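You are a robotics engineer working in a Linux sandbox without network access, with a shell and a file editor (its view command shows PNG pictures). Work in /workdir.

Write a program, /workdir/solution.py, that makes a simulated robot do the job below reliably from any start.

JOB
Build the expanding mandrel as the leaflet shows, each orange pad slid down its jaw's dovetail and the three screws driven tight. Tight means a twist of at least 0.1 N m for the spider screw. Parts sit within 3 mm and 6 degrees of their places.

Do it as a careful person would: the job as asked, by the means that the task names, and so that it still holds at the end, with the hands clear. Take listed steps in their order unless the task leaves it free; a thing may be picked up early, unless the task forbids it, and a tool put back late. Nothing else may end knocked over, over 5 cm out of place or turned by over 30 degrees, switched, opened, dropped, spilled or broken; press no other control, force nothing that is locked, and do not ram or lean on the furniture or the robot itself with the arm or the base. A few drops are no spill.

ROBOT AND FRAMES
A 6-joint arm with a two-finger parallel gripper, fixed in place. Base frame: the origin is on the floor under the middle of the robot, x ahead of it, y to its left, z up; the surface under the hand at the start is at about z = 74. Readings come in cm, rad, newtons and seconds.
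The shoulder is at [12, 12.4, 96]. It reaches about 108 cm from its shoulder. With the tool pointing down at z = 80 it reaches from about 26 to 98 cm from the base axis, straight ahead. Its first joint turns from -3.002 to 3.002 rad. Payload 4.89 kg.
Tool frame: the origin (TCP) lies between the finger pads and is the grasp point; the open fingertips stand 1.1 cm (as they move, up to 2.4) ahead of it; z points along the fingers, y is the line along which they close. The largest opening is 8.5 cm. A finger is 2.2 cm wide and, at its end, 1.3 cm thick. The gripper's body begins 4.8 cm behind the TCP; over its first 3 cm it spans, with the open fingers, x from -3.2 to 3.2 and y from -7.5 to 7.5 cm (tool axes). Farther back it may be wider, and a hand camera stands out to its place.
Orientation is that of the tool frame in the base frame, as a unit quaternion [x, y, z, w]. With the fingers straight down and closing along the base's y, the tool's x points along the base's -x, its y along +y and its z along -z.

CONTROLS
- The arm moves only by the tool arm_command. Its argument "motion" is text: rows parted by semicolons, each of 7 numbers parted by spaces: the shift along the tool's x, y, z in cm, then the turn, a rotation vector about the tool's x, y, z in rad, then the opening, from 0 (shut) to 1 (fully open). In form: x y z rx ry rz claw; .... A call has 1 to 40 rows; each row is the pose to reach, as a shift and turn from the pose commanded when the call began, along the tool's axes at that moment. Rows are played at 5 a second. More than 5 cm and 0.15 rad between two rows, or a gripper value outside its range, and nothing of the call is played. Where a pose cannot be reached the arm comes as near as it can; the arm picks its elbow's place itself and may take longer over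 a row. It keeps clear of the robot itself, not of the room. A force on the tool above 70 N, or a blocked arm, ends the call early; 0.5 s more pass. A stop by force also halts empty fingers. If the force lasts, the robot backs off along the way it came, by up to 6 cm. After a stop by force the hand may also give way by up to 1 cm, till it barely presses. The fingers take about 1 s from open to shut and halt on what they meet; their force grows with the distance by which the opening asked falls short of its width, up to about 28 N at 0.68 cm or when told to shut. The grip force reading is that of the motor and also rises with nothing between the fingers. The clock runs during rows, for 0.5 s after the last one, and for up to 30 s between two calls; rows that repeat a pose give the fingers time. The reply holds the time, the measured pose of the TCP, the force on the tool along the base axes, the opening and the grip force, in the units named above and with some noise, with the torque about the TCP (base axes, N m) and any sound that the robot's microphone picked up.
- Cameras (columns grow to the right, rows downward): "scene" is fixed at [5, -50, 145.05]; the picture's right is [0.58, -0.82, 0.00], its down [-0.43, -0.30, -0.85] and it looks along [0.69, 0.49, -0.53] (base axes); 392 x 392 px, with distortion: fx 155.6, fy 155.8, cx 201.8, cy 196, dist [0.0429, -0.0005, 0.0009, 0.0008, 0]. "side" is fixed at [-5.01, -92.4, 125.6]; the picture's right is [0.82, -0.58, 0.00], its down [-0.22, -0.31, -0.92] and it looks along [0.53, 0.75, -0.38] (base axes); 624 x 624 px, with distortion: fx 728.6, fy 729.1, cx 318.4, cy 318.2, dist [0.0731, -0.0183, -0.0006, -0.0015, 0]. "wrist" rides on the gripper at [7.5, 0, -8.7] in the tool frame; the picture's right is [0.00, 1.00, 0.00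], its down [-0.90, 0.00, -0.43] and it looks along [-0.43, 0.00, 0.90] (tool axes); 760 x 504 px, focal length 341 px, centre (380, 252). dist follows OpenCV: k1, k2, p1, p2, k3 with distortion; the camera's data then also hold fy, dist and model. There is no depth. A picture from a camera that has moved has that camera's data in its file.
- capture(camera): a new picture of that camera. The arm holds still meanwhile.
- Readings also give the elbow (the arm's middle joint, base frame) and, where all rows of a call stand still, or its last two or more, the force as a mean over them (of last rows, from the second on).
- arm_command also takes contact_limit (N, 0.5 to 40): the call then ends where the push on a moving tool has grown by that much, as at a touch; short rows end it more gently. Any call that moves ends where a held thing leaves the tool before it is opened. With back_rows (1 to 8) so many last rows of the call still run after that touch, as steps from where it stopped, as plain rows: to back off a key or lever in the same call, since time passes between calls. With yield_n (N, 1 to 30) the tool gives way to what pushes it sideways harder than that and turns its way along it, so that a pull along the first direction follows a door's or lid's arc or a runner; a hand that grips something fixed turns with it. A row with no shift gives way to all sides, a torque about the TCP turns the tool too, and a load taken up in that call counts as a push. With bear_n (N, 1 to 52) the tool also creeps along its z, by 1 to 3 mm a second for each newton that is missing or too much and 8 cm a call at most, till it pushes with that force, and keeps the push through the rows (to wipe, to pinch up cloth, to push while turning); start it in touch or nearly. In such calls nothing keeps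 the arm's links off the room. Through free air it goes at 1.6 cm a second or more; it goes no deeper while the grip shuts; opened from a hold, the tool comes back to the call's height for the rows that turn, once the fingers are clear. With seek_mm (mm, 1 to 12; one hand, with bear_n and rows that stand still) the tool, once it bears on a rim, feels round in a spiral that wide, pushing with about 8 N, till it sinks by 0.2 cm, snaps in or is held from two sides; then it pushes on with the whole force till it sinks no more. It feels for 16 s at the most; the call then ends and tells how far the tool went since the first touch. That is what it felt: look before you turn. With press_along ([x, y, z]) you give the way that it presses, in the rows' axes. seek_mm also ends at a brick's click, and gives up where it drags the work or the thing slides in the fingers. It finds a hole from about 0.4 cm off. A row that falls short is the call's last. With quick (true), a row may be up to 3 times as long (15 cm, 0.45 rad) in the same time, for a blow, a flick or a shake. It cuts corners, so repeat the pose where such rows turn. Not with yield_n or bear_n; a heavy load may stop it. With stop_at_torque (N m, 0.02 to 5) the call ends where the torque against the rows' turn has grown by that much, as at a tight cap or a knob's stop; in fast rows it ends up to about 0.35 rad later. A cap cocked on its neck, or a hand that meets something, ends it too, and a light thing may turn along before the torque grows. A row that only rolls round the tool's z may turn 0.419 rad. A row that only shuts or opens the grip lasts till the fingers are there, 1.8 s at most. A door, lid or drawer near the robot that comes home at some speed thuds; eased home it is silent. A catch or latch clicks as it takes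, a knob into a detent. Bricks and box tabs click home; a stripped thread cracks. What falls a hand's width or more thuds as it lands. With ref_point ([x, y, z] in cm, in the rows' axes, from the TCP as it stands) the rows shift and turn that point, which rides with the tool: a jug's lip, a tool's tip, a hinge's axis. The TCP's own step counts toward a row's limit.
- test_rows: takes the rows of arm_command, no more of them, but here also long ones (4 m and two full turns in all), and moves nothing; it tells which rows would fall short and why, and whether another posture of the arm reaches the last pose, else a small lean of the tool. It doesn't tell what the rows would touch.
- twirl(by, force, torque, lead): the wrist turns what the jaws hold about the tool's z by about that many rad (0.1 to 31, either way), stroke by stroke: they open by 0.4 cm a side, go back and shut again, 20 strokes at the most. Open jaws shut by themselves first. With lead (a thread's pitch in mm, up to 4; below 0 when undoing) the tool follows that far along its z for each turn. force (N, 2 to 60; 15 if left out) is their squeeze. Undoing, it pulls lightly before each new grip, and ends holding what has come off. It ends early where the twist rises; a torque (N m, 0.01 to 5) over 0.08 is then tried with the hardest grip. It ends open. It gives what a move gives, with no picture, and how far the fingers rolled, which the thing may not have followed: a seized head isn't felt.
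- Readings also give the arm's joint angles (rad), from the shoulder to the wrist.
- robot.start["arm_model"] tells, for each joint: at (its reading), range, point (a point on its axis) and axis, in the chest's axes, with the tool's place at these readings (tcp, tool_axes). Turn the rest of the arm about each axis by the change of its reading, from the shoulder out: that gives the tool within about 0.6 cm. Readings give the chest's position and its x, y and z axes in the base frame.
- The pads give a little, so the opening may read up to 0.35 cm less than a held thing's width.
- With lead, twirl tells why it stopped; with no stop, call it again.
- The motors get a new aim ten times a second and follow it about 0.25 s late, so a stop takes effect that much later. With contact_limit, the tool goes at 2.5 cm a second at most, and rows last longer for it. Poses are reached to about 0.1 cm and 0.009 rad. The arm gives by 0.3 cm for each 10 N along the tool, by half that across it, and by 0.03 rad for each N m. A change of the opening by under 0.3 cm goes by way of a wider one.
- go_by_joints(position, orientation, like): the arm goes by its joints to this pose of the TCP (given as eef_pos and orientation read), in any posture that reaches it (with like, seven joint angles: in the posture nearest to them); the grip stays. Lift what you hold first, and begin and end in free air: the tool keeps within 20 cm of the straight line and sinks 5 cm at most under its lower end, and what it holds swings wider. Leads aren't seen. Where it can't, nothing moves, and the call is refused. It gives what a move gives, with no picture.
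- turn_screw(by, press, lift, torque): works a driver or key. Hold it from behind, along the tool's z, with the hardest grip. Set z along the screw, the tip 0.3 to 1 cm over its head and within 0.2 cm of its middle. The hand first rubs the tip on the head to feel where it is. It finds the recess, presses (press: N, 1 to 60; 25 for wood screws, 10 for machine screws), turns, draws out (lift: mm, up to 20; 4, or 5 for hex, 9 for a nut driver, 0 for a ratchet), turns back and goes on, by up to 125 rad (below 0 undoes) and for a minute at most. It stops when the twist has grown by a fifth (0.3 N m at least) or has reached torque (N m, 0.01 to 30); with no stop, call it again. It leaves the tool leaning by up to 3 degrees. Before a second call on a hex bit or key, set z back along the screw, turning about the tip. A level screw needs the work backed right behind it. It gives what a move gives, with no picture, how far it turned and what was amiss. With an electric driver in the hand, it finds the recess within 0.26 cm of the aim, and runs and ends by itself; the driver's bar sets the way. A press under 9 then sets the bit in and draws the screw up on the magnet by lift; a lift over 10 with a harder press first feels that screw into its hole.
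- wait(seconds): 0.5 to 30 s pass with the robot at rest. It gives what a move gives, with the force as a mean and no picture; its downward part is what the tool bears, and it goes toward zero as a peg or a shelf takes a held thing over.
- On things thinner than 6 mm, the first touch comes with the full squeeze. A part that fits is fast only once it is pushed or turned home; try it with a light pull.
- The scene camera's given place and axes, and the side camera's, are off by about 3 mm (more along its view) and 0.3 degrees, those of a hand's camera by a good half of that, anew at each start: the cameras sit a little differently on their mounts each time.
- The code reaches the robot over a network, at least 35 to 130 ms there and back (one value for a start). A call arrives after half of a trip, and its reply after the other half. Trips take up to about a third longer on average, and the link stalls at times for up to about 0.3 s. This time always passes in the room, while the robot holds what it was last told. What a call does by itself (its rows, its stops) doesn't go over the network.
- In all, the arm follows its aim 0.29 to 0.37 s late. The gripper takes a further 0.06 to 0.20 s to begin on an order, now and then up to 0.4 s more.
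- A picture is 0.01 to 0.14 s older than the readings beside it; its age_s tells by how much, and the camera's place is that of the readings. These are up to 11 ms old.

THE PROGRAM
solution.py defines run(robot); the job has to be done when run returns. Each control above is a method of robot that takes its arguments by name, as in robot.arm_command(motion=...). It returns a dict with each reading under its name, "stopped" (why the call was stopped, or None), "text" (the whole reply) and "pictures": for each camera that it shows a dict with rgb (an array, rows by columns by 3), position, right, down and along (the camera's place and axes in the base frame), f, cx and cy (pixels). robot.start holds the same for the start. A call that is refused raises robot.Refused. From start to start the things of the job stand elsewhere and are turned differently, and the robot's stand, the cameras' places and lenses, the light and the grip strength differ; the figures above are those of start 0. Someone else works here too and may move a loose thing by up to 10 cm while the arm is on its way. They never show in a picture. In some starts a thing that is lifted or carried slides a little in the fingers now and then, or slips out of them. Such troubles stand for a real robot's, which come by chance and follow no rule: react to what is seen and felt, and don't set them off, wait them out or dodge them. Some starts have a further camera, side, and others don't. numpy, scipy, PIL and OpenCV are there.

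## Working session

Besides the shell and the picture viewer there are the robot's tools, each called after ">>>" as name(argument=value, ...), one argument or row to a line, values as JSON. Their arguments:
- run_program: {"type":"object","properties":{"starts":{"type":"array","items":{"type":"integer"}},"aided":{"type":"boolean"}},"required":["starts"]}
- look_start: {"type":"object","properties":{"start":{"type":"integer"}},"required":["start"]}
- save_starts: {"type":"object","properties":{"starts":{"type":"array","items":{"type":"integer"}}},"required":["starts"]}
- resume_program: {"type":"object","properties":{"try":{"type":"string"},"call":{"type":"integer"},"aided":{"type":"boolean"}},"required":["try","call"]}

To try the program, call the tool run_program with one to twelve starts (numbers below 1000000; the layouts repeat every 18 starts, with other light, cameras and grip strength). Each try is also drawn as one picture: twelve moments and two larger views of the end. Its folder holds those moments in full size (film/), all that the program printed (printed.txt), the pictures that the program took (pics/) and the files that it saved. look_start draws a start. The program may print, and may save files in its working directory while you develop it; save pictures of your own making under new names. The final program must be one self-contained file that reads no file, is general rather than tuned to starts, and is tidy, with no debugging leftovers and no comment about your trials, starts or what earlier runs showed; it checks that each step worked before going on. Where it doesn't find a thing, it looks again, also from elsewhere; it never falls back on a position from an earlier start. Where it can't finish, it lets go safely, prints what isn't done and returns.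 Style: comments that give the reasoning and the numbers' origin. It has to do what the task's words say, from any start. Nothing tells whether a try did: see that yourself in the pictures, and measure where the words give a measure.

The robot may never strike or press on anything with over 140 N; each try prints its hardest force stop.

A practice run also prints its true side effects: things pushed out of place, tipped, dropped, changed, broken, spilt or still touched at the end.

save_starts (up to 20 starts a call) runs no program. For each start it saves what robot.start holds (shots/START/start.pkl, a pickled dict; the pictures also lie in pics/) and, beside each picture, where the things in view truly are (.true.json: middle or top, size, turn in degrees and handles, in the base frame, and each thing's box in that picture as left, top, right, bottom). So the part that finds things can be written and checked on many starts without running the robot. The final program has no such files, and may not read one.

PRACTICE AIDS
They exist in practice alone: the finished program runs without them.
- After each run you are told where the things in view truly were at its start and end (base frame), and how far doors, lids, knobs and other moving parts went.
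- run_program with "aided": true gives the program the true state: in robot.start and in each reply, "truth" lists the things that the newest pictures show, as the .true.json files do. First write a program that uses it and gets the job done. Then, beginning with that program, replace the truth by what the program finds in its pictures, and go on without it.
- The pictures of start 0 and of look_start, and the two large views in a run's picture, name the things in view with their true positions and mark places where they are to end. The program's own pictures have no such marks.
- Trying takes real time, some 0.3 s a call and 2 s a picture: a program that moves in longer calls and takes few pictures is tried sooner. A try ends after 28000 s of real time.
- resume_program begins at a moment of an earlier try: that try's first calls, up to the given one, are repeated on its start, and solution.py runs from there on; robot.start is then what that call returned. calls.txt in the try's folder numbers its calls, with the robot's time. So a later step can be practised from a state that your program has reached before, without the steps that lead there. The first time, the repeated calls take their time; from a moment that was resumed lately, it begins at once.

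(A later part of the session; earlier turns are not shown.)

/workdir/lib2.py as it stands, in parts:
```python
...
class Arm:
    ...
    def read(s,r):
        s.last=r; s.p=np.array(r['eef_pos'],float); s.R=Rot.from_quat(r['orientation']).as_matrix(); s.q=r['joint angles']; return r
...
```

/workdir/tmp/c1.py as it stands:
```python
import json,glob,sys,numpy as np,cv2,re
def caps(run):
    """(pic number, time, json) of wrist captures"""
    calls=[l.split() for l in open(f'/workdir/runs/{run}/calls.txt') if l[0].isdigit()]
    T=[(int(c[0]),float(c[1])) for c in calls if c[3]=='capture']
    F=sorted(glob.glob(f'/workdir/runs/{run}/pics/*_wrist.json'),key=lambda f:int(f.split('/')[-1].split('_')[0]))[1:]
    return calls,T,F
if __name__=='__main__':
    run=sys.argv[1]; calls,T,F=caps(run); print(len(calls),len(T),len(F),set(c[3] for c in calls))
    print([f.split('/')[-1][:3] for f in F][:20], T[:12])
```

View /workdir/tmp/c.png

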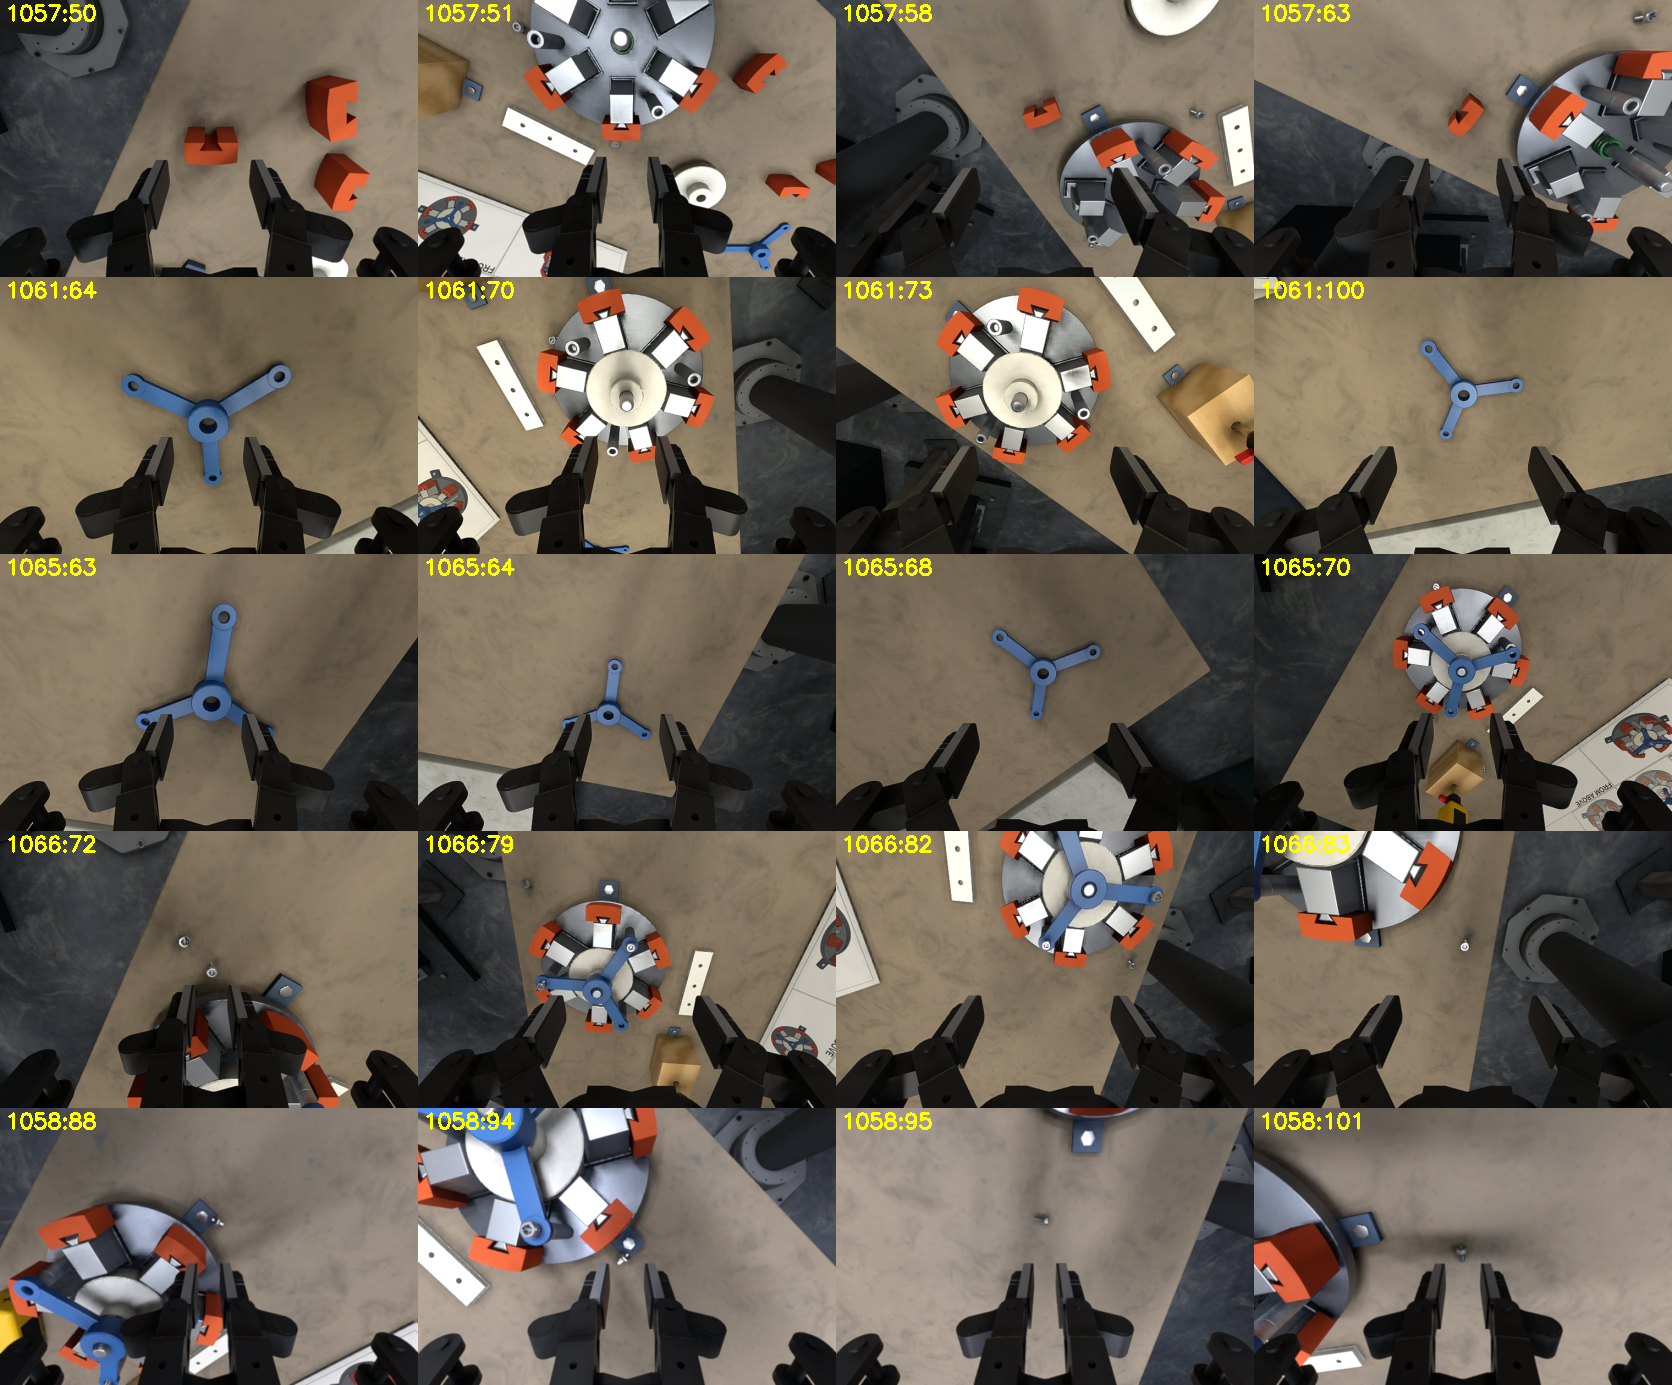

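```bash
cd /workdir && cmp solution.py tmp/solution_043.py && echo same && wc -l solution.py && python3 -c "import ast;ast.parse(open('solution.py').read());print('ok')"; grep -nE "open\(|pickle|np\.load|imread|imwrite|truth|savez" solution.py | head; ls; ls -d tries/* 2>/dev/null | tail -5
```

```text
same
2370 solution.py
ok
body.py
build.sh
lib2.py
lib3.py
lib_motion.py
pics
runs
shots
solution.py
src
start0
tmp
xlib.py
```

>>> run_program(
  starts=[1068,1069,1070,1071,1072,1073],
  aided=false,
)

```text
start 1068: the program ran to its end; ended at 1522 s after 684 calls; force stops 0; side effects: none; picture: runs/044_start1068/film.png
truly, at the start (base frame, cm): mandrel jaw middle [85.9, 10.8, 76.1], turned -129.0 degrees; orange rubber pad middle [54.4, 32.3, 75.7], turned 17.0 degrees; mandrel jaw middle [77.3, 8.7, 76.1], turned 162.0 degrees; orange rubber pad middle [65.1, 56.6, 75.7], turned -175.0 degrees; mandrel jaw middle [85.2, 26.2, 76.1], turned 124.0 degrees; orange rubber pad middle [52.8, 41.6, 75.7], turned -13.0 degrees; mandrel jaw middle [95.8, -8.4, 76.1], turned -72.0 degrees; orange rubber pad middle [81.2, 18.6, 75.7], turned -5.0 degrees; mandrel jaw middle [85.7, -1.8, 76.1], turned 42.0 degrees; orange rubber pad middle [45.5, 38.7, 75.7], turned -68.0 degrees; mandrel jaw middle [93.2, 0.8, 76.1], turned -101.0 degrees; orange rubber pad middle [58.6, 20.4, 75.7], turned 133.0 degrees; green return spring middle [85.8, 17.5, 74.9], turned 127.0 degrees; white spreader cone middle [67.4, 41.8, 76.0], turned -56.0 degrees; blue retaining spider middle [51.1, 52.8, 74.9], turned -180.0 degrees; spider screw middle [61.4, 51.5, 74.9], turned 123.0 degrees
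truly, at the end (base frame, cm): mandrel jaw middle [68.7, 17.5, 78.7], turned -105.0 degrees; orange rubber pad middle [64.1, 30.1, 79.1], turned 135.0 degrees; mandrel jaw middle [65.9, 28.3, 78.7], turned 135.0 degrees; orange rubber pad middle [72.7, 32.4, 79.1], turned 74.0 degrees; mandrel jaw middle [72.0, 30.0, 78.7], turned 75.0 degrees; orange rubber pad middle [61.8, 21.5, 79.1], turned -165.0 degrees; mandrel jaw middle [64.1, 22.1, 78.7], turned -165.0 degrees; orange rubber pad middle [76.8, 17.4, 79.1], turned -45.0 degrees; mandrel jaw middle [76.6, 25.4, 78.7], turned 15.0 degrees; orange rubber pad middle [68.1, 15.2, 79.1], turned -105.0 degrees; mandrel jaw middle [75.0, 19.1, 78.7], turned -45.0 degrees; orange rubber pad middle [78.9, 26.2, 79.1], turned 15.0 degrees; green return spring middle [70.4, 23.8, 77.5], turned 145.0 degrees; white spreader cone middle [70.4, 23.8, 80.4], turned -72.0 degrees; blue retaining spider middle [70.0, 25.5, 83.4], turned -165.0 degrees; spider screw middle [68.6, 30.5, 82.6], turned 48.0 degrees
The mandrel is built, its screws tight.

start 1069: the program ran to its end; ended at 1215 s after 548 calls; force stops 0; side effects: none; picture: runs/044_start1069/film.png
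truly, at the start (base frame, cm): mandrel jaw middle [99.1, 3.2, 76.1], turned -99.0 degrees; orange rubber pad middle [67.4, 5.7, 75.7], turned -25.0 degrees; mandrel jaw middle [100.4, -5.4, 76.1], turned -26.0 degrees; orange rubber pad middle [54.0, 25.9, 75.7], turned -71.0 degrees; mandrel jaw middle [82.3, -5.9, 76.1], turned 72.0 degrees; orange rubber pad middle [52.5, 33.3, 75.7], turned 53.0 degrees; mandrel jaw middle [95.9, 22.8, 76.1], turned -75.0 degrees; orange rubber pad middle [53.7, 20.3, 75.7], turned 1.0 degrees; mandrel jaw middle [84.9, 20.9, 76.1], turned 180.0 degrees; orange rubber pad middle [34.9, 43.7, 75.7], turned -27.0 degrees; mandrel jaw middle [76.7, 2.8, 76.1], turned 115.0 degrees; orange rubber pad middle [55.1, 47.9, 75.7], turned -9.0 degrees; green return spring middle [44.9, 34.1, 74.9], turned -28.0 degrees; white spreader cone middle [72.7, 44.2, 76.0], turned 1.0 degrees; blue retaining spider middle [43.9, 56.5, 74.9], turned -97.0 degrees; spider screw middle [76.2, 28.2, 74.4], turned -74.0 degrees
truly, at the end (base frame, cm): mandrel jaw middle [74.9, 14.2, 78.7], turned -45.0 degrees; orange rubber pad middle [76.6, 12.5, 79.1], turned -46.0 degrees; mandrel jaw middle [76.6, 20.4, 78.7], turned 15.0 degrees; orange rubber pad middle [61.7, 16.5, 79.1], turned -165.0 degrees; mandrel jaw middle [72.0, 24.9, 78.7], turned 75.0 degrees; orange rubber pad middle [72.6, 27.3, 79.1], turned 75.0 degrees; mandrel jaw middle [68.7, 12.5, 78.7], turned -105.0 degrees; orange rubber pad middle [64.0, 25.1, 79.1], turned 135.0 degrees; mandrel jaw middle [64.2, 17.1, 78.7], turned -165.0 degrees; orange rubber pad middle [68.0, 10.0, 79.1], turned -105.0 degrees; mandrel jaw middle [65.8, 23.3, 78.7], turned 135.0 degrees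; orange rubber pad middle [79.0, 21.1, 79.1], turned 15.0 degrees; green return spring middle [70.3, 18.8, 77.5], turned -47.0 degrees; white spreader cone middle [70.4, 18.7, 80.4], turned -13.0 degrees; blue retaining spider middle [69.9, 20.4, 83.4], turned -165.0 degrees; spider screw middle [77.2, 16.9, 82.6], turned -144.0 degrees
The mandrel is built, its screws tight.

start 1070: the program ran to its end; ended at 1195 s after 573 calls; force stops 0; side effects: none; picture: runs/044_start1070/film.png
truly, at the start (base frame, cm): mandrel jaw middle [74.6, 4.2, 76.1], turned -82.0 degrees; orange rubber pad middle [55.1, 18.0, 75.7], turned -104.0 degrees; mandrel jaw middle [81.9, 0.1, 76.1], turned 32.0 degrees; orange rubber pad middle [36.8, 50.0, 75.7], turned 25.0 degrees; mandrel jaw middle [92.8, 11.2, 76.1], turned -130.0 degrees; orange rubber pad middle [45.1, 36.3, 75.7], turned -107.0 degrees; mandrel jaw middle [73.9, 26.8, 76.1], turned 146.0 degrees; orange rubber pad middle [35.8, 36.7, 75.7], turned -19.0 degrees; mandrel jaw middle [68.0, 13.9, 76.1], turned 14.0 degrees; orange rubber pad middle [44.7, 45.1, 75.7], turned 42.0 degrees; mandrel jaw middle [61.3, 12.9, 76.1], turned -75.0 degrees; orange rubber pad middle [33.8, 60.8, 75.7], turned 6.0 degrees; green return spring middle [74.4, 15.3, 74.9], turned -16.0 degrees; white spreader cone middle [56.5, 48.3, 76.0], turned -35.0 degrees; blue retaining spider middle [51.7, 65.7, 74.9], turned -96.0 degrees; spider screw middle [65.3, 42.8, 74.9], turned -99.0 degrees
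truly, at the end (base frame, cm): mandrel jaw middle [65.0, 24.1, 78.7], turned -45.0 degrees; orange rubber pad middle [58.2, 20.1, 79.1], turned -105.0 degrees; mandrel jaw middle [66.6, 30.4, 78.7], turned 14.0 degrees; orange rubber pad middle [69.0, 31.0, 79.1], turned 14.0 degrees; mandrel jaw middle [54.3, 27.0, 78.7], turned -165.0 degrees; orange rubber pad middle [54.0, 35.1, 79.1], turned 135.0 degrees; mandrel jaw middle [55.9, 33.3, 78.7], turned 135.0 degrees; orange rubber pad middle [52.0, 26.3, 79.1], turned -166.0 degrees; mandrel jaw middle [62.1, 34.9, 78.7], turned 75.0 degrees; orange rubber pad middle [62.8, 37.3, 79.1], turned 75.0 degrees; mandrel jaw middle [58.8, 22.4, 78.7], turned -105.0 degrees; orange rubber pad middle [66.7, 22.3, 79.1], turned -46.0 degrees; green return spring middle [60.3, 28.7, 77.5], turned 5.0 degrees; white spreader cone middle [60.4, 28.7, 80.4], turned -50.0 degrees; blue retaining spider middle [60.0, 30.4, 83.4], turned -165.0 degrees; spider screw middle [58.6, 35.5, 82.6], turned -177.0 degrees
The mandrel is built, its screws tight.

start 1071: the program ran to its end; ended at 1363 s after 705 calls; force stops 0; side effects: none; picture: runs/044_start1071/film.png
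truly, at the start (base frame, cm): mandrel jaw middle [90.2, 9.0, 76.1], turned -31.0 degrees; orange rubber pad middle [50.7, 25.6, 75.7], turned -99.0 degrees; mandrel jaw middle [79.4, 2.0, 76.1], turned -9.0 degrees; orange rubber pad middle [29.6, 51.5, 75.7], turned -1.0 degrees; mandrel jaw middle [86.5, -2.0, 76.1], turned 178.0 degrees; orange rubber pad middle [33.2, 43.9, 75.7], turned -59.0 degrees; mandrel jaw middle [77.6, 21.8, 76.1], turned 66.0 degrees; orange rubber pad middle [52.3, 36.4, 75.7], turned -147.0 degrees; mandrel jaw middle [81.7, 14.1, 76.1], turned -58.0 degrees; orange rubber pad middle [41.8, 39.6, 75.7], turned 1.0 degrees; mandrel jaw middle [100.3, 3.9, 76.1], turned 77.0 degrees; orange rubber pad middle [41.9, 33.7, 75.7], turned -75.0 degrees; green return spring middle [67.7, 12.7, 74.9], turned -139.0 degrees; white spreader cone middle [64.5, 51.6, 76.0], turned 90.0 degrees; blue retaining spider middle [46.8, 54.8, 74.9], turned 86.0 degrees; spider screw middle [60.0, 40.0, 74.9], turned 100.0 degrees
truly, at the end (base frame, cm): mandrel jaw middle [59.2, 22.1, 78.7], turned -165.0 degrees; orange rubber pad middle [56.7, 21.4, 79.1], turned -167.0 degrees; mandrel jaw middle [63.8, 17.5, 78.7], turned -106.0 degrees; orange rubber pad middle [74.1, 26.0, 79.1], turned 15.0 degrees; mandrel jaw middle [60.9, 28.3, 78.7], turned 135.0 degrees; orange rubber pad middle [67.7, 32.3, 79.1], turned 75.0 degrees; mandrel jaw middle [71.6, 25.3, 78.7], turned 15.0 degrees; orange rubber pad middle [59.1, 30.1, 79.1], turned 135.0 degrees; mandrel jaw middle [69.9, 19.2, 78.7], turned -45.0 degrees; orange rubber pad middle [71.7, 17.5, 79.1], turned -45.0 degrees; mandrel jaw middle [67.1, 29.9, 78.7], turned 75.0 degrees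; orange rubber pad middle [63.1, 15.1, 79.1], turned -104.0 degrees; green return spring middle [65.5, 23.7, 77.5], turned -126.0 degrees; white spreader cone middle [65.4, 23.7, 80.4], turned 75.0 degrees; blue retaining spider middle [67.1, 23.2, 83.4], turned 75.0 degrees; spider screw middle [63.6, 30.5, 82.6], turned 27.0 degrees
The mandrel is built, its screws tight.

start 1072: the program ran to its end; ended at 1260 s after 602 calls; force stops 0; side effects: none; picture: runs/044_start1072/film.png
truly, at the start (base frame, cm): mandrel jaw middle [34.6, -64.8, 76.1], turned 118.0 degrees; orange rubber pad middle [32.1, -24.2, 75.7], turned 156.0 degrees; mandrel jaw middle [37.2, -56.8, 76.1], turned 82.0 degrees; orange rubber pad middle [40.4, -5.0, 75.7], turned -79.0 degrees; mandrel jaw middle [65.6, -54.5, 76.1], turned -152.0 degrees; orange rubber pad middle [46.5, 1.2, 75.7], turned -81.0 degrees; mandrel jaw middle [51.1, -40.7, 76.1], turned 171.0 degrees; orange rubber pad middle [50.0, -20.2, 75.7], turned 43.0 degrees; mandrel jaw middle [42.6, -47.5, 76.1], turned 177.0 degrees; orange rubber pad middle [34.1, -12.8, 75.7], turned 120.0 degrees; mandrel jaw middle [46.3, -63.2, 76.1], turned -157.0 degrees; orange rubber pad middle [55.9, -22.7, 75.7], turned -46.0 degrees; green return spring middle [61.3, -5.4, 74.9], turned 134.0 degrees; white spreader cone middle [53.8, -11.0, 76.0], turned -90.0 degrees; blue retaining spider middle [67.0, 8.3, 74.9], turned 130.0 degrees; spider screw middle [60.9, -40.5, 74.9], turned 168.0 degrees
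truly, at the end (base frame, cm): mandrel jaw middle [47.4, -26.2, 78.7], turned 30.0 degrees; orange rubber pad middle [34.0, -25.1, 79.1], turned 150.0 degrees; mandrel jaw middle [41.8, -23.2, 78.7], turned 90.0 degrees; orange rubber pad middle [34.1, -33.8, 79.1], turned -151.0 degrees; mandrel jaw middle [47.4, -32.8, 78.7], turned -30.0 degrees; orange rubber pad middle [41.9, -38.5, 79.1], turned -90.0 degrees; mandrel jaw middle [41.8, -36.0, 78.7], turned -90.0 degrees; orange rubber pad middle [49.6, -25.0, 79.1], turned 30.0 degrees; mandrel jaw middle [36.3, -32.7, 78.7], turned -150.0 degrees; orange rubber pad middle [41.9, -20.7, 79.1], turned 90.0 degrees; mandrel jaw middle [36.2, -26.3, 78.7], turned 150.0 degrees; orange rubber pad middle [49.6, -34.0, 79.1], turned -30.0 degrees; green return spring middle [41.8, -29.6, 77.5], turned 99.0 degrees; white spreader cone middle [41.8, -29.5, 80.4], turned -122.0 degrees; blue retaining spider middle [42.7, -31.0, 83.4], turned 31.0 degrees; spider screw middle [45.3, -23.5, 82.6], turned 108.0 degrees
The mandrel is built, its screws tight.

start 1073: the program ran to its end; ended at 1572 s after 711 calls; force stops 0; side effects: none; picture: runs/044_start1073/film.png
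truly, at the start (base frame, cm): mandrel jaw middle [85.6, 15.4, 76.1], turned 0.0 degrees; orange rubber pad middle [51.4, 35.7, 75.7], turned -176.0 degrees; mandrel jaw middle [75.4, 15.6, 76.1], turned 154.0 degrees; orange rubber pad middle [59.6, 48.9, 75.7], turned 58.0 degrees; mandrel jaw middle [93.6, 11.6, 76.1], turned -95.0 degrees; orange rubber pad middle [47.3, 41.9, 75.7], turned 36.0 degrees; mandrel jaw middle [83.5, 22.2, 76.1], turned 123.0 degrees; orange rubber pad middle [48.5, 53.4, 75.7], turned -107.0 degrees; mandrel jaw middle [80.8, 32.1, 76.1], turned 121.0 degrees; orange rubber pad middle [33.8, 48.6, 75.7], turned 68.0 degrees; mandrel jaw middle [81.9, 8.6, 76.1], turned -53.0 degrees; orange rubber pad middle [39.0, 43.0, 75.7], turned -122.0 degrees; green return spring middle [50.4, 63.1, 74.9], turned -128.0 degrees; white spreader cone middle [65.9, 64.6, 76.0], turned 20.0 degrees; blue retaining spider middle [39.0, 66.9, 74.9], turned -72.0 degrees; spider screw middle [66.9, 22.3, 74.9], turned 116.0 degrees
truly, at the end (base frame, cm): mandrel jaw middle [59.3, 32.0, 78.7], turned -165.0 degrees; orange rubber pad middle [56.9, 31.5, 79.1], turned -165.0 degrees; mandrel jaw middle [71.6, 35.3, 78.7], turned 15.0 degrees; orange rubber pad middle [67.7, 42.3, 79.1], turned 75.0 degrees; mandrel jaw middle [63.7, 27.6, 78.7], turned -105.0 degrees; orange rubber pad middle [59.0, 40.1, 79.1], turned 135.0 degrees; mandrel jaw middle [60.8, 38.3, 78.7], turned 135.0 degrees; orange rubber pad middle [63.1, 25.2, 79.1], turned -105.0 degrees; mandrel jaw middle [67.1, 40.0, 78.7], turned 75.0 degrees; orange rubber pad middle [74.0, 35.9, 79.1], turned 15.0 degrees; mandrel jaw middle [69.9, 29.2, 78.7], turned -45.0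 degrees; orange rubber pad middle [71.6, 27.5, 79.1], turned -44.0 degrees; green return spring middle [65.5, 33.8, 77.5], turned -168.0 degrees; white spreader cone middle [65.5, 33.7, 80.4], turned 5.0 degrees; blue retaining spider middle [64.9, 35.4, 83.4], turned -165.0 degrees; spider screw middle [63.6, 40.5, 82.6], turned 66.0 degrees
The mandrel is built, its screws tight.
```

```bash
cd /workdir; for s in 1068 1069 1070 1071 1072 1073; do echo "== $s"; cat runs/044_start$s/printed.txt | cut -c1-220 | head -30; done; ls runs/044_start1068 runs/044_start1068/film; ls tmp/*.py | tail -40
```

```text
== 1068
The mandrel is built, its screws tight.
== 1069
The mandrel is built, its screws tight.
== 1070
The mandrel is built, its screws tight.
== 1071
The mandrel is built, its screws tight.
== 1072
The mandrel is built, its screws tight.
== 1073
The mandrel is built, its screws tight.
runs/044_start1068:
calls.txt
film
film.png
pics
printed.txt
solution.py

runs/044_start1068/film:
00_0s.png
01_41s.png
02_110s.png
03_181s.png
04_258s.png
05_360s.png
06_502s.png
07_706s.png
08_922s.png
09_1142s.png
10_1338s.png
11_1522s.png
tmp/t69.py
tmp/t7.py
tmp/t70.py
tmp/t71.py
tmp/t72.py
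tmp/t73.py
tmp/t74.py
tmp/t75.py
tmp/t76.py
tmp/t77.py
tmp/t78.py
tmp/t79.py
tmp/t8.py
tmp/t80.py
tmp/t81.py
tmp/t82.py
tmp/t83.py
tmp/t84.py
tmp/t85.py
tmp/t86.py
tmp/t87.py
tmp/t88.py
tmp/t89.py
tmp/t9.py
tmp/truth.py
tmp/u.py
tmp/v1.py
tmp/v2.py
tmp/v3.py
tmp/x1.py
tmp/x31.py
tmp/z1.py
tmp/z2.py
tmp/z3.py
tmp/z4.py
tmp/z5.py
tmp/z6.py
tmp/z7.py
tmp/z8.py
tmp/z9.py
```

View /workdir/runs/044_start1068/film.png

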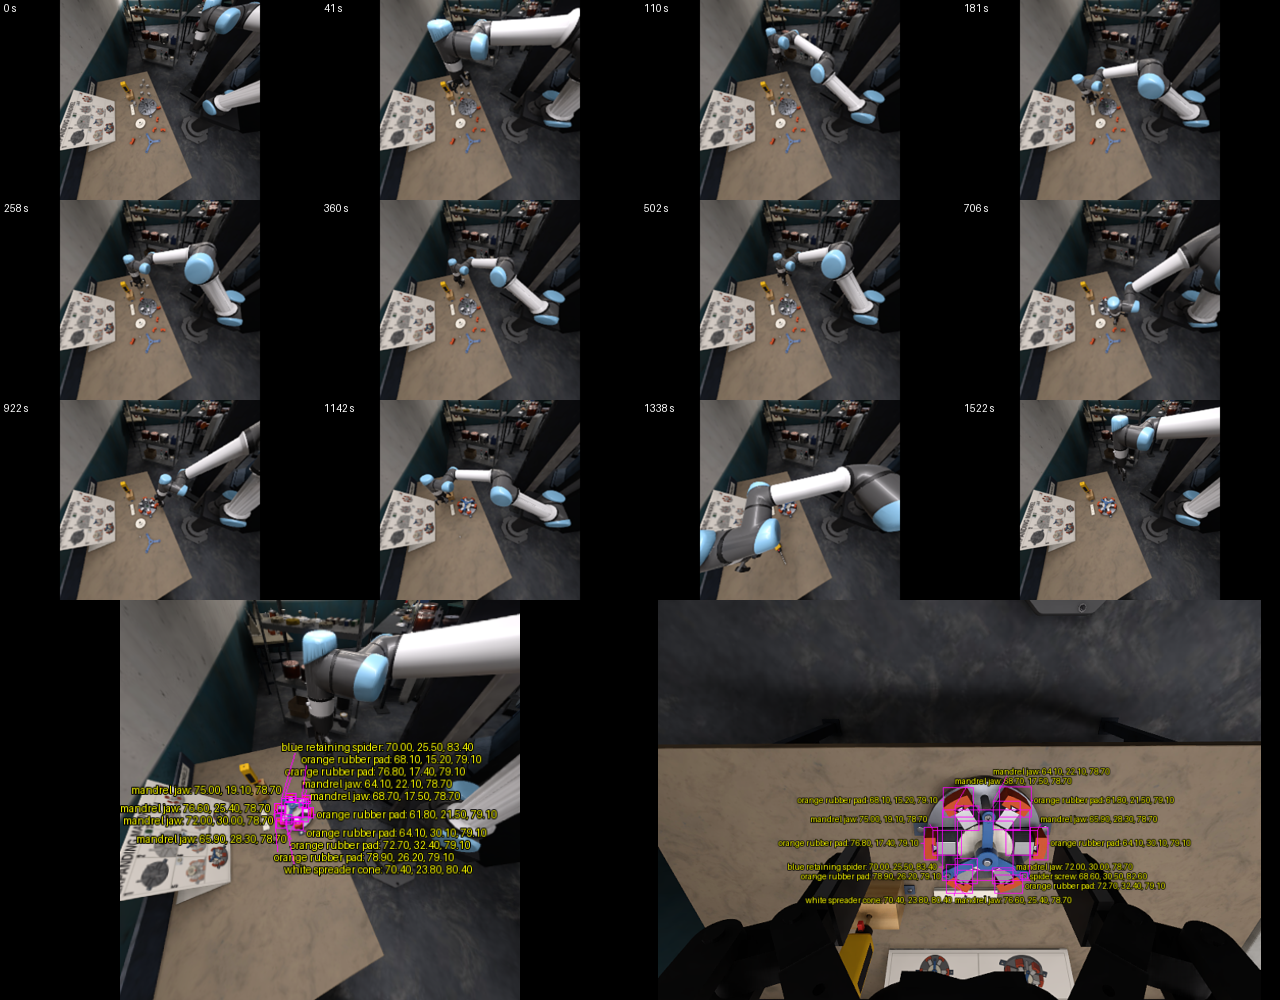

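```bash
cd /workdir; head -c 1500 runs/044_start1068/calls.txt; echo; for s in 1068 1069 1070 1071 1072 1073; do echo "== $s"; grep -n "turn_screw" runs/044_start$s/calls.txt | cut -c1-260; grep -niE "thud|left the|slip|slid|leaves|refus" runs/044_start$s/calls.txt | cut -c1-240 | head -12; ls runs/044_start$s/pics | tail -4 | tr '\n' ' '; echo; done; ls -t tmp | head -20
```

```text
1 3.0 s arm_command
2 7.5 s arm_command
3 7.6 s capture
4 10.4 s arm_command
5 10.7 s capture
6 15.6 s arm_command
7 16.7 s arm_command
8 16.8 s capture
9 19.5 s arm_command
10 19.5 s capture
11 21.1 s arm_command
12 25.1 s arm_command
13 25.2 s capture
14 27.9 s arm_command
15 28.0 s capture
16 31.0 s arm_command
17 31.1 s capture
18 33.9 s arm_command
19 33.9 s capture
20 36.7 s arm_command
21 36.8 s capture
22 40.9 s arm_command
23 41.0 s capture
24 44.9 s arm_command
25 44.9 s capture
26 50.4 s arm_command
27 54.2 s arm_command
28 54.2 s capture
29 58.1 s arm_command
30 58.1 s capture
31 68.6 s arm_command
32 68.7 s capture
33 75.4 s arm_command
34 75.5 s capture
35 102.3 s arm_command
36 102.3 s capture
37 110.3 s arm_command
38 110.3 s capture
39 117.9 s arm_command
40 117.9 s capture
41 126.1 s arm_command
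42 126.1 s capture
43 127.9 s arm_command
44 129.4 s arm_command
45 132.6 s arm_command
46 134.5 s arm_command
47 137.1 s arm_command
48 139.8 s arm_command
49 141.4 s arm_command
50 143.3 s arm_command
51 144.8 s arm_command
52 146.1 s arm_command
53 147.4 s arm_command
54 148.7 s arm_command
55 150.1 s arm_command
56 152.6 s arm_command
57 161.3 s arm_command
58 164.2 s arm_command
59 165.3 s arm_command
60 167.0 s arm_command
61 170.2 s arm_command
62 171.8 s arm_command
63 171.9 s capture
64 174.3 s arm_command
65 174.3 s capture
66 180.9 s arm_command
67 180.9 s capture
68 182.7 s arm_command
69 185.2 s arm_command
70 187.1 s arm_command
71 189.7 s arm_command
7
== 1068
697_wrist.json 697_wrist.png 740_wrist.json 740_wrist.png 
== 1069
538_wrist.json 538_wrist.png 599_wrist.json 599_wrist.png 
== 1070
570_wrist.json 570_wrist.png 625_wrist.json 625_wrist.png 
== 1071
629_wrist.json 629_wrist.png 761_wrist.json 761_wrist.png 
== 1072
598_wrist.json 598_wrist.png 655_wrist.json 655_wrist.png 
== 1073
659_wrist.json 659_wrist.png 768_wrist.json 768_wrist.png 
c.png
z9.py
b.png
a.png
z8.py
src_043
solution_043.py
z7.py
z6.py
mkres.py
z5.py
z4.py
z3.py
z2.py
z1.py
solution_039.py
src_039
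t89.py
t88.py
t87.py
```

```bash
cd /workdir; cat tmp/z8.py; echo -----; cat tmp/z9.py; for s in 1068 1069 1070 1071 1072 1073; do echo "== $s"; awk '{print $4}' runs/044_start$s/calls.txt | sort | uniq -c | tr '\n' ' '; echo; awk '{if($4!="arm_command" && $4!="capture" && $4!="test_rows") printf "%s:%s(%.1fs) ", $1,$4,$2-p; p=$2}' runs/044_start$s/calls.txt; echo; ls runs/044_start$s/pics/*_wrist.png | wc -l; done
```

```text
from c1 import *
A=[];B=[]
for s in range(1056,1068):
    run=f'043_start{s}'; calls,T,F=caps(run)
    im=cv2.imread(F[-1][:-4]+'png'); A.append(cv2.putText(cv2.resize(im,(456,302),interpolation=cv2.INTER_AREA),str(s),(5,20),0,.7,(0,255,255),2))
    f=cv2.imread(f'/workdir/runs/{run}/film.png'); B.append(cv2.putText(f[600:1000,658:1262].copy(),str(s),(5,20),0,.7,(0,255,255),2))
    # drive calls: long calls in the driver stage
    t0=T[-2][1]; L=[(float(c[1]),c[3]) for c in calls]; d=[round(b[0]-a[0],1) for a,b in zip(L,L[1:]) if b[0]>t0]
    print(s,'pics',len(T),'driver stage',round(T[-1][1]-t0),'s; 5.3-6.5 s calls:',[x for x in d if 5.3<=x<=6.5])
cv2.imwrite('a.png',np.vstack([np.hstack(A[i:i+3]) for i in range(0,12,3)]))
cv2.imwrite('b.png',np.vstack([np.hstack(B[i:i+3]) for i in range(0,12,3)]))
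-----
from c1 import *
S={1057:(50,51,58,63),1061:(64,70,73,100),1065:(63,64,68,70),1066:(72,79,82,83),1058:(88,94,95,101)}
rows=[]
for s,ks in S.items():
    calls,T,F=caps(f'043_start{s}')
    rows.append(np.hstack([cv2.putText(cv2.resize(cv2.imread(F[k][:-4]+'png'),(418,277),interpolation=cv2.INTER_AREA),f'{s}:{k}',(5,20),0,.7,(0,255,255),2) for k in ks]))
cv2.imwrite('c.png',np.vstack(rows))
== 1068
    578 arm_command     106 capture 

107
== 1069
    459 arm_command      89 capture 

90
== 1070
    499 arm_command      74 capture 

75
== 1071
    627 arm_command      78 capture 

79
== 1072
    505 arm_command      97 capture 

98
== 1073
    609 arm_command     102 capture 

103
```

```bash
cd /workdir/tmp; cat c1.py; sed -e "s/range(1056,1068)/range(1068,1074)/; s/043_start/044_start/; s/range(0,12,3)/range(0,6,3)/g" z8.py > z10.py; python3 z10.py
cat > z11.py <<'E'
from c1 import *
# contact sheets of every wrist picture of each run
for s in range(1068,1074):
    calls,T,F=caps(f'044_start{s}')
    ims=[cv2.putText(cv2.resize(cv2.imread(f[:-4]+'png'),(190,126),interpolation=cv2.INTER_AREA),str(k),(3,14),0,.5,(0,255,255),1) for k,f in enumerate(F)]
    while len(ims)%10: ims.append(np.zeros_like(ims[0]))
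    cv2.imwrite(f'sheet{s}.png',np.vstack([np.hstack(ims[i:i+10]) for i in range(0,len(ims),10)]))
E
python3 z11.py
```

```text
import json,glob,sys,numpy as np,cv2,re
def caps(run):
    """(pic number, time, json) of wrist captures"""
    calls=[l.split() for l in open(f'/workdir/runs/{run}/calls.txt') if l[0].isdigit()]
    T=[(int(c[0]),float(c[1])) for c in calls if c[3]=='capture']
    F=sorted(glob.glob(f'/workdir/runs/{run}/pics/*_wrist.json'),key=lambda f:int(f.split('/')[-1].split('_')[0]))[1:]
    return calls,T,F
if __name__=='__main__':
    run=sys.argv[1]; calls,T,F=caps(run); print(len(calls),len(T),len(F),set(c[3] for c in calls))
    print([f.split('/')[-1][:3] for f in F][:20], T[:12])
1068 pics 106 driver stage 103 s; 5.3-6.5 s calls: [5.8, 5.9, 6.3]
1069 pics 89 driver stage 136 s; 5.3-6.5 s calls: [5.6, 5.4, 5.3, 6.4]
1070 pics 74 driver stage 126 s; 5.3-6.5 s calls: [6.1, 5.6, 5.4]
1071 pics 78 driver stage 229 s; 5.3-6.5 s calls: [5.8, 5.3, 5.6]
1072 pics 97 driver stage 117 s; 5.3-6.5 s calls: [5.7, 5.5, 5.6]
1073 pics 102 driver stage 210 s; 5.3-6.5 s calls: [5.8, 5.8, 5.3, 6.3]
```

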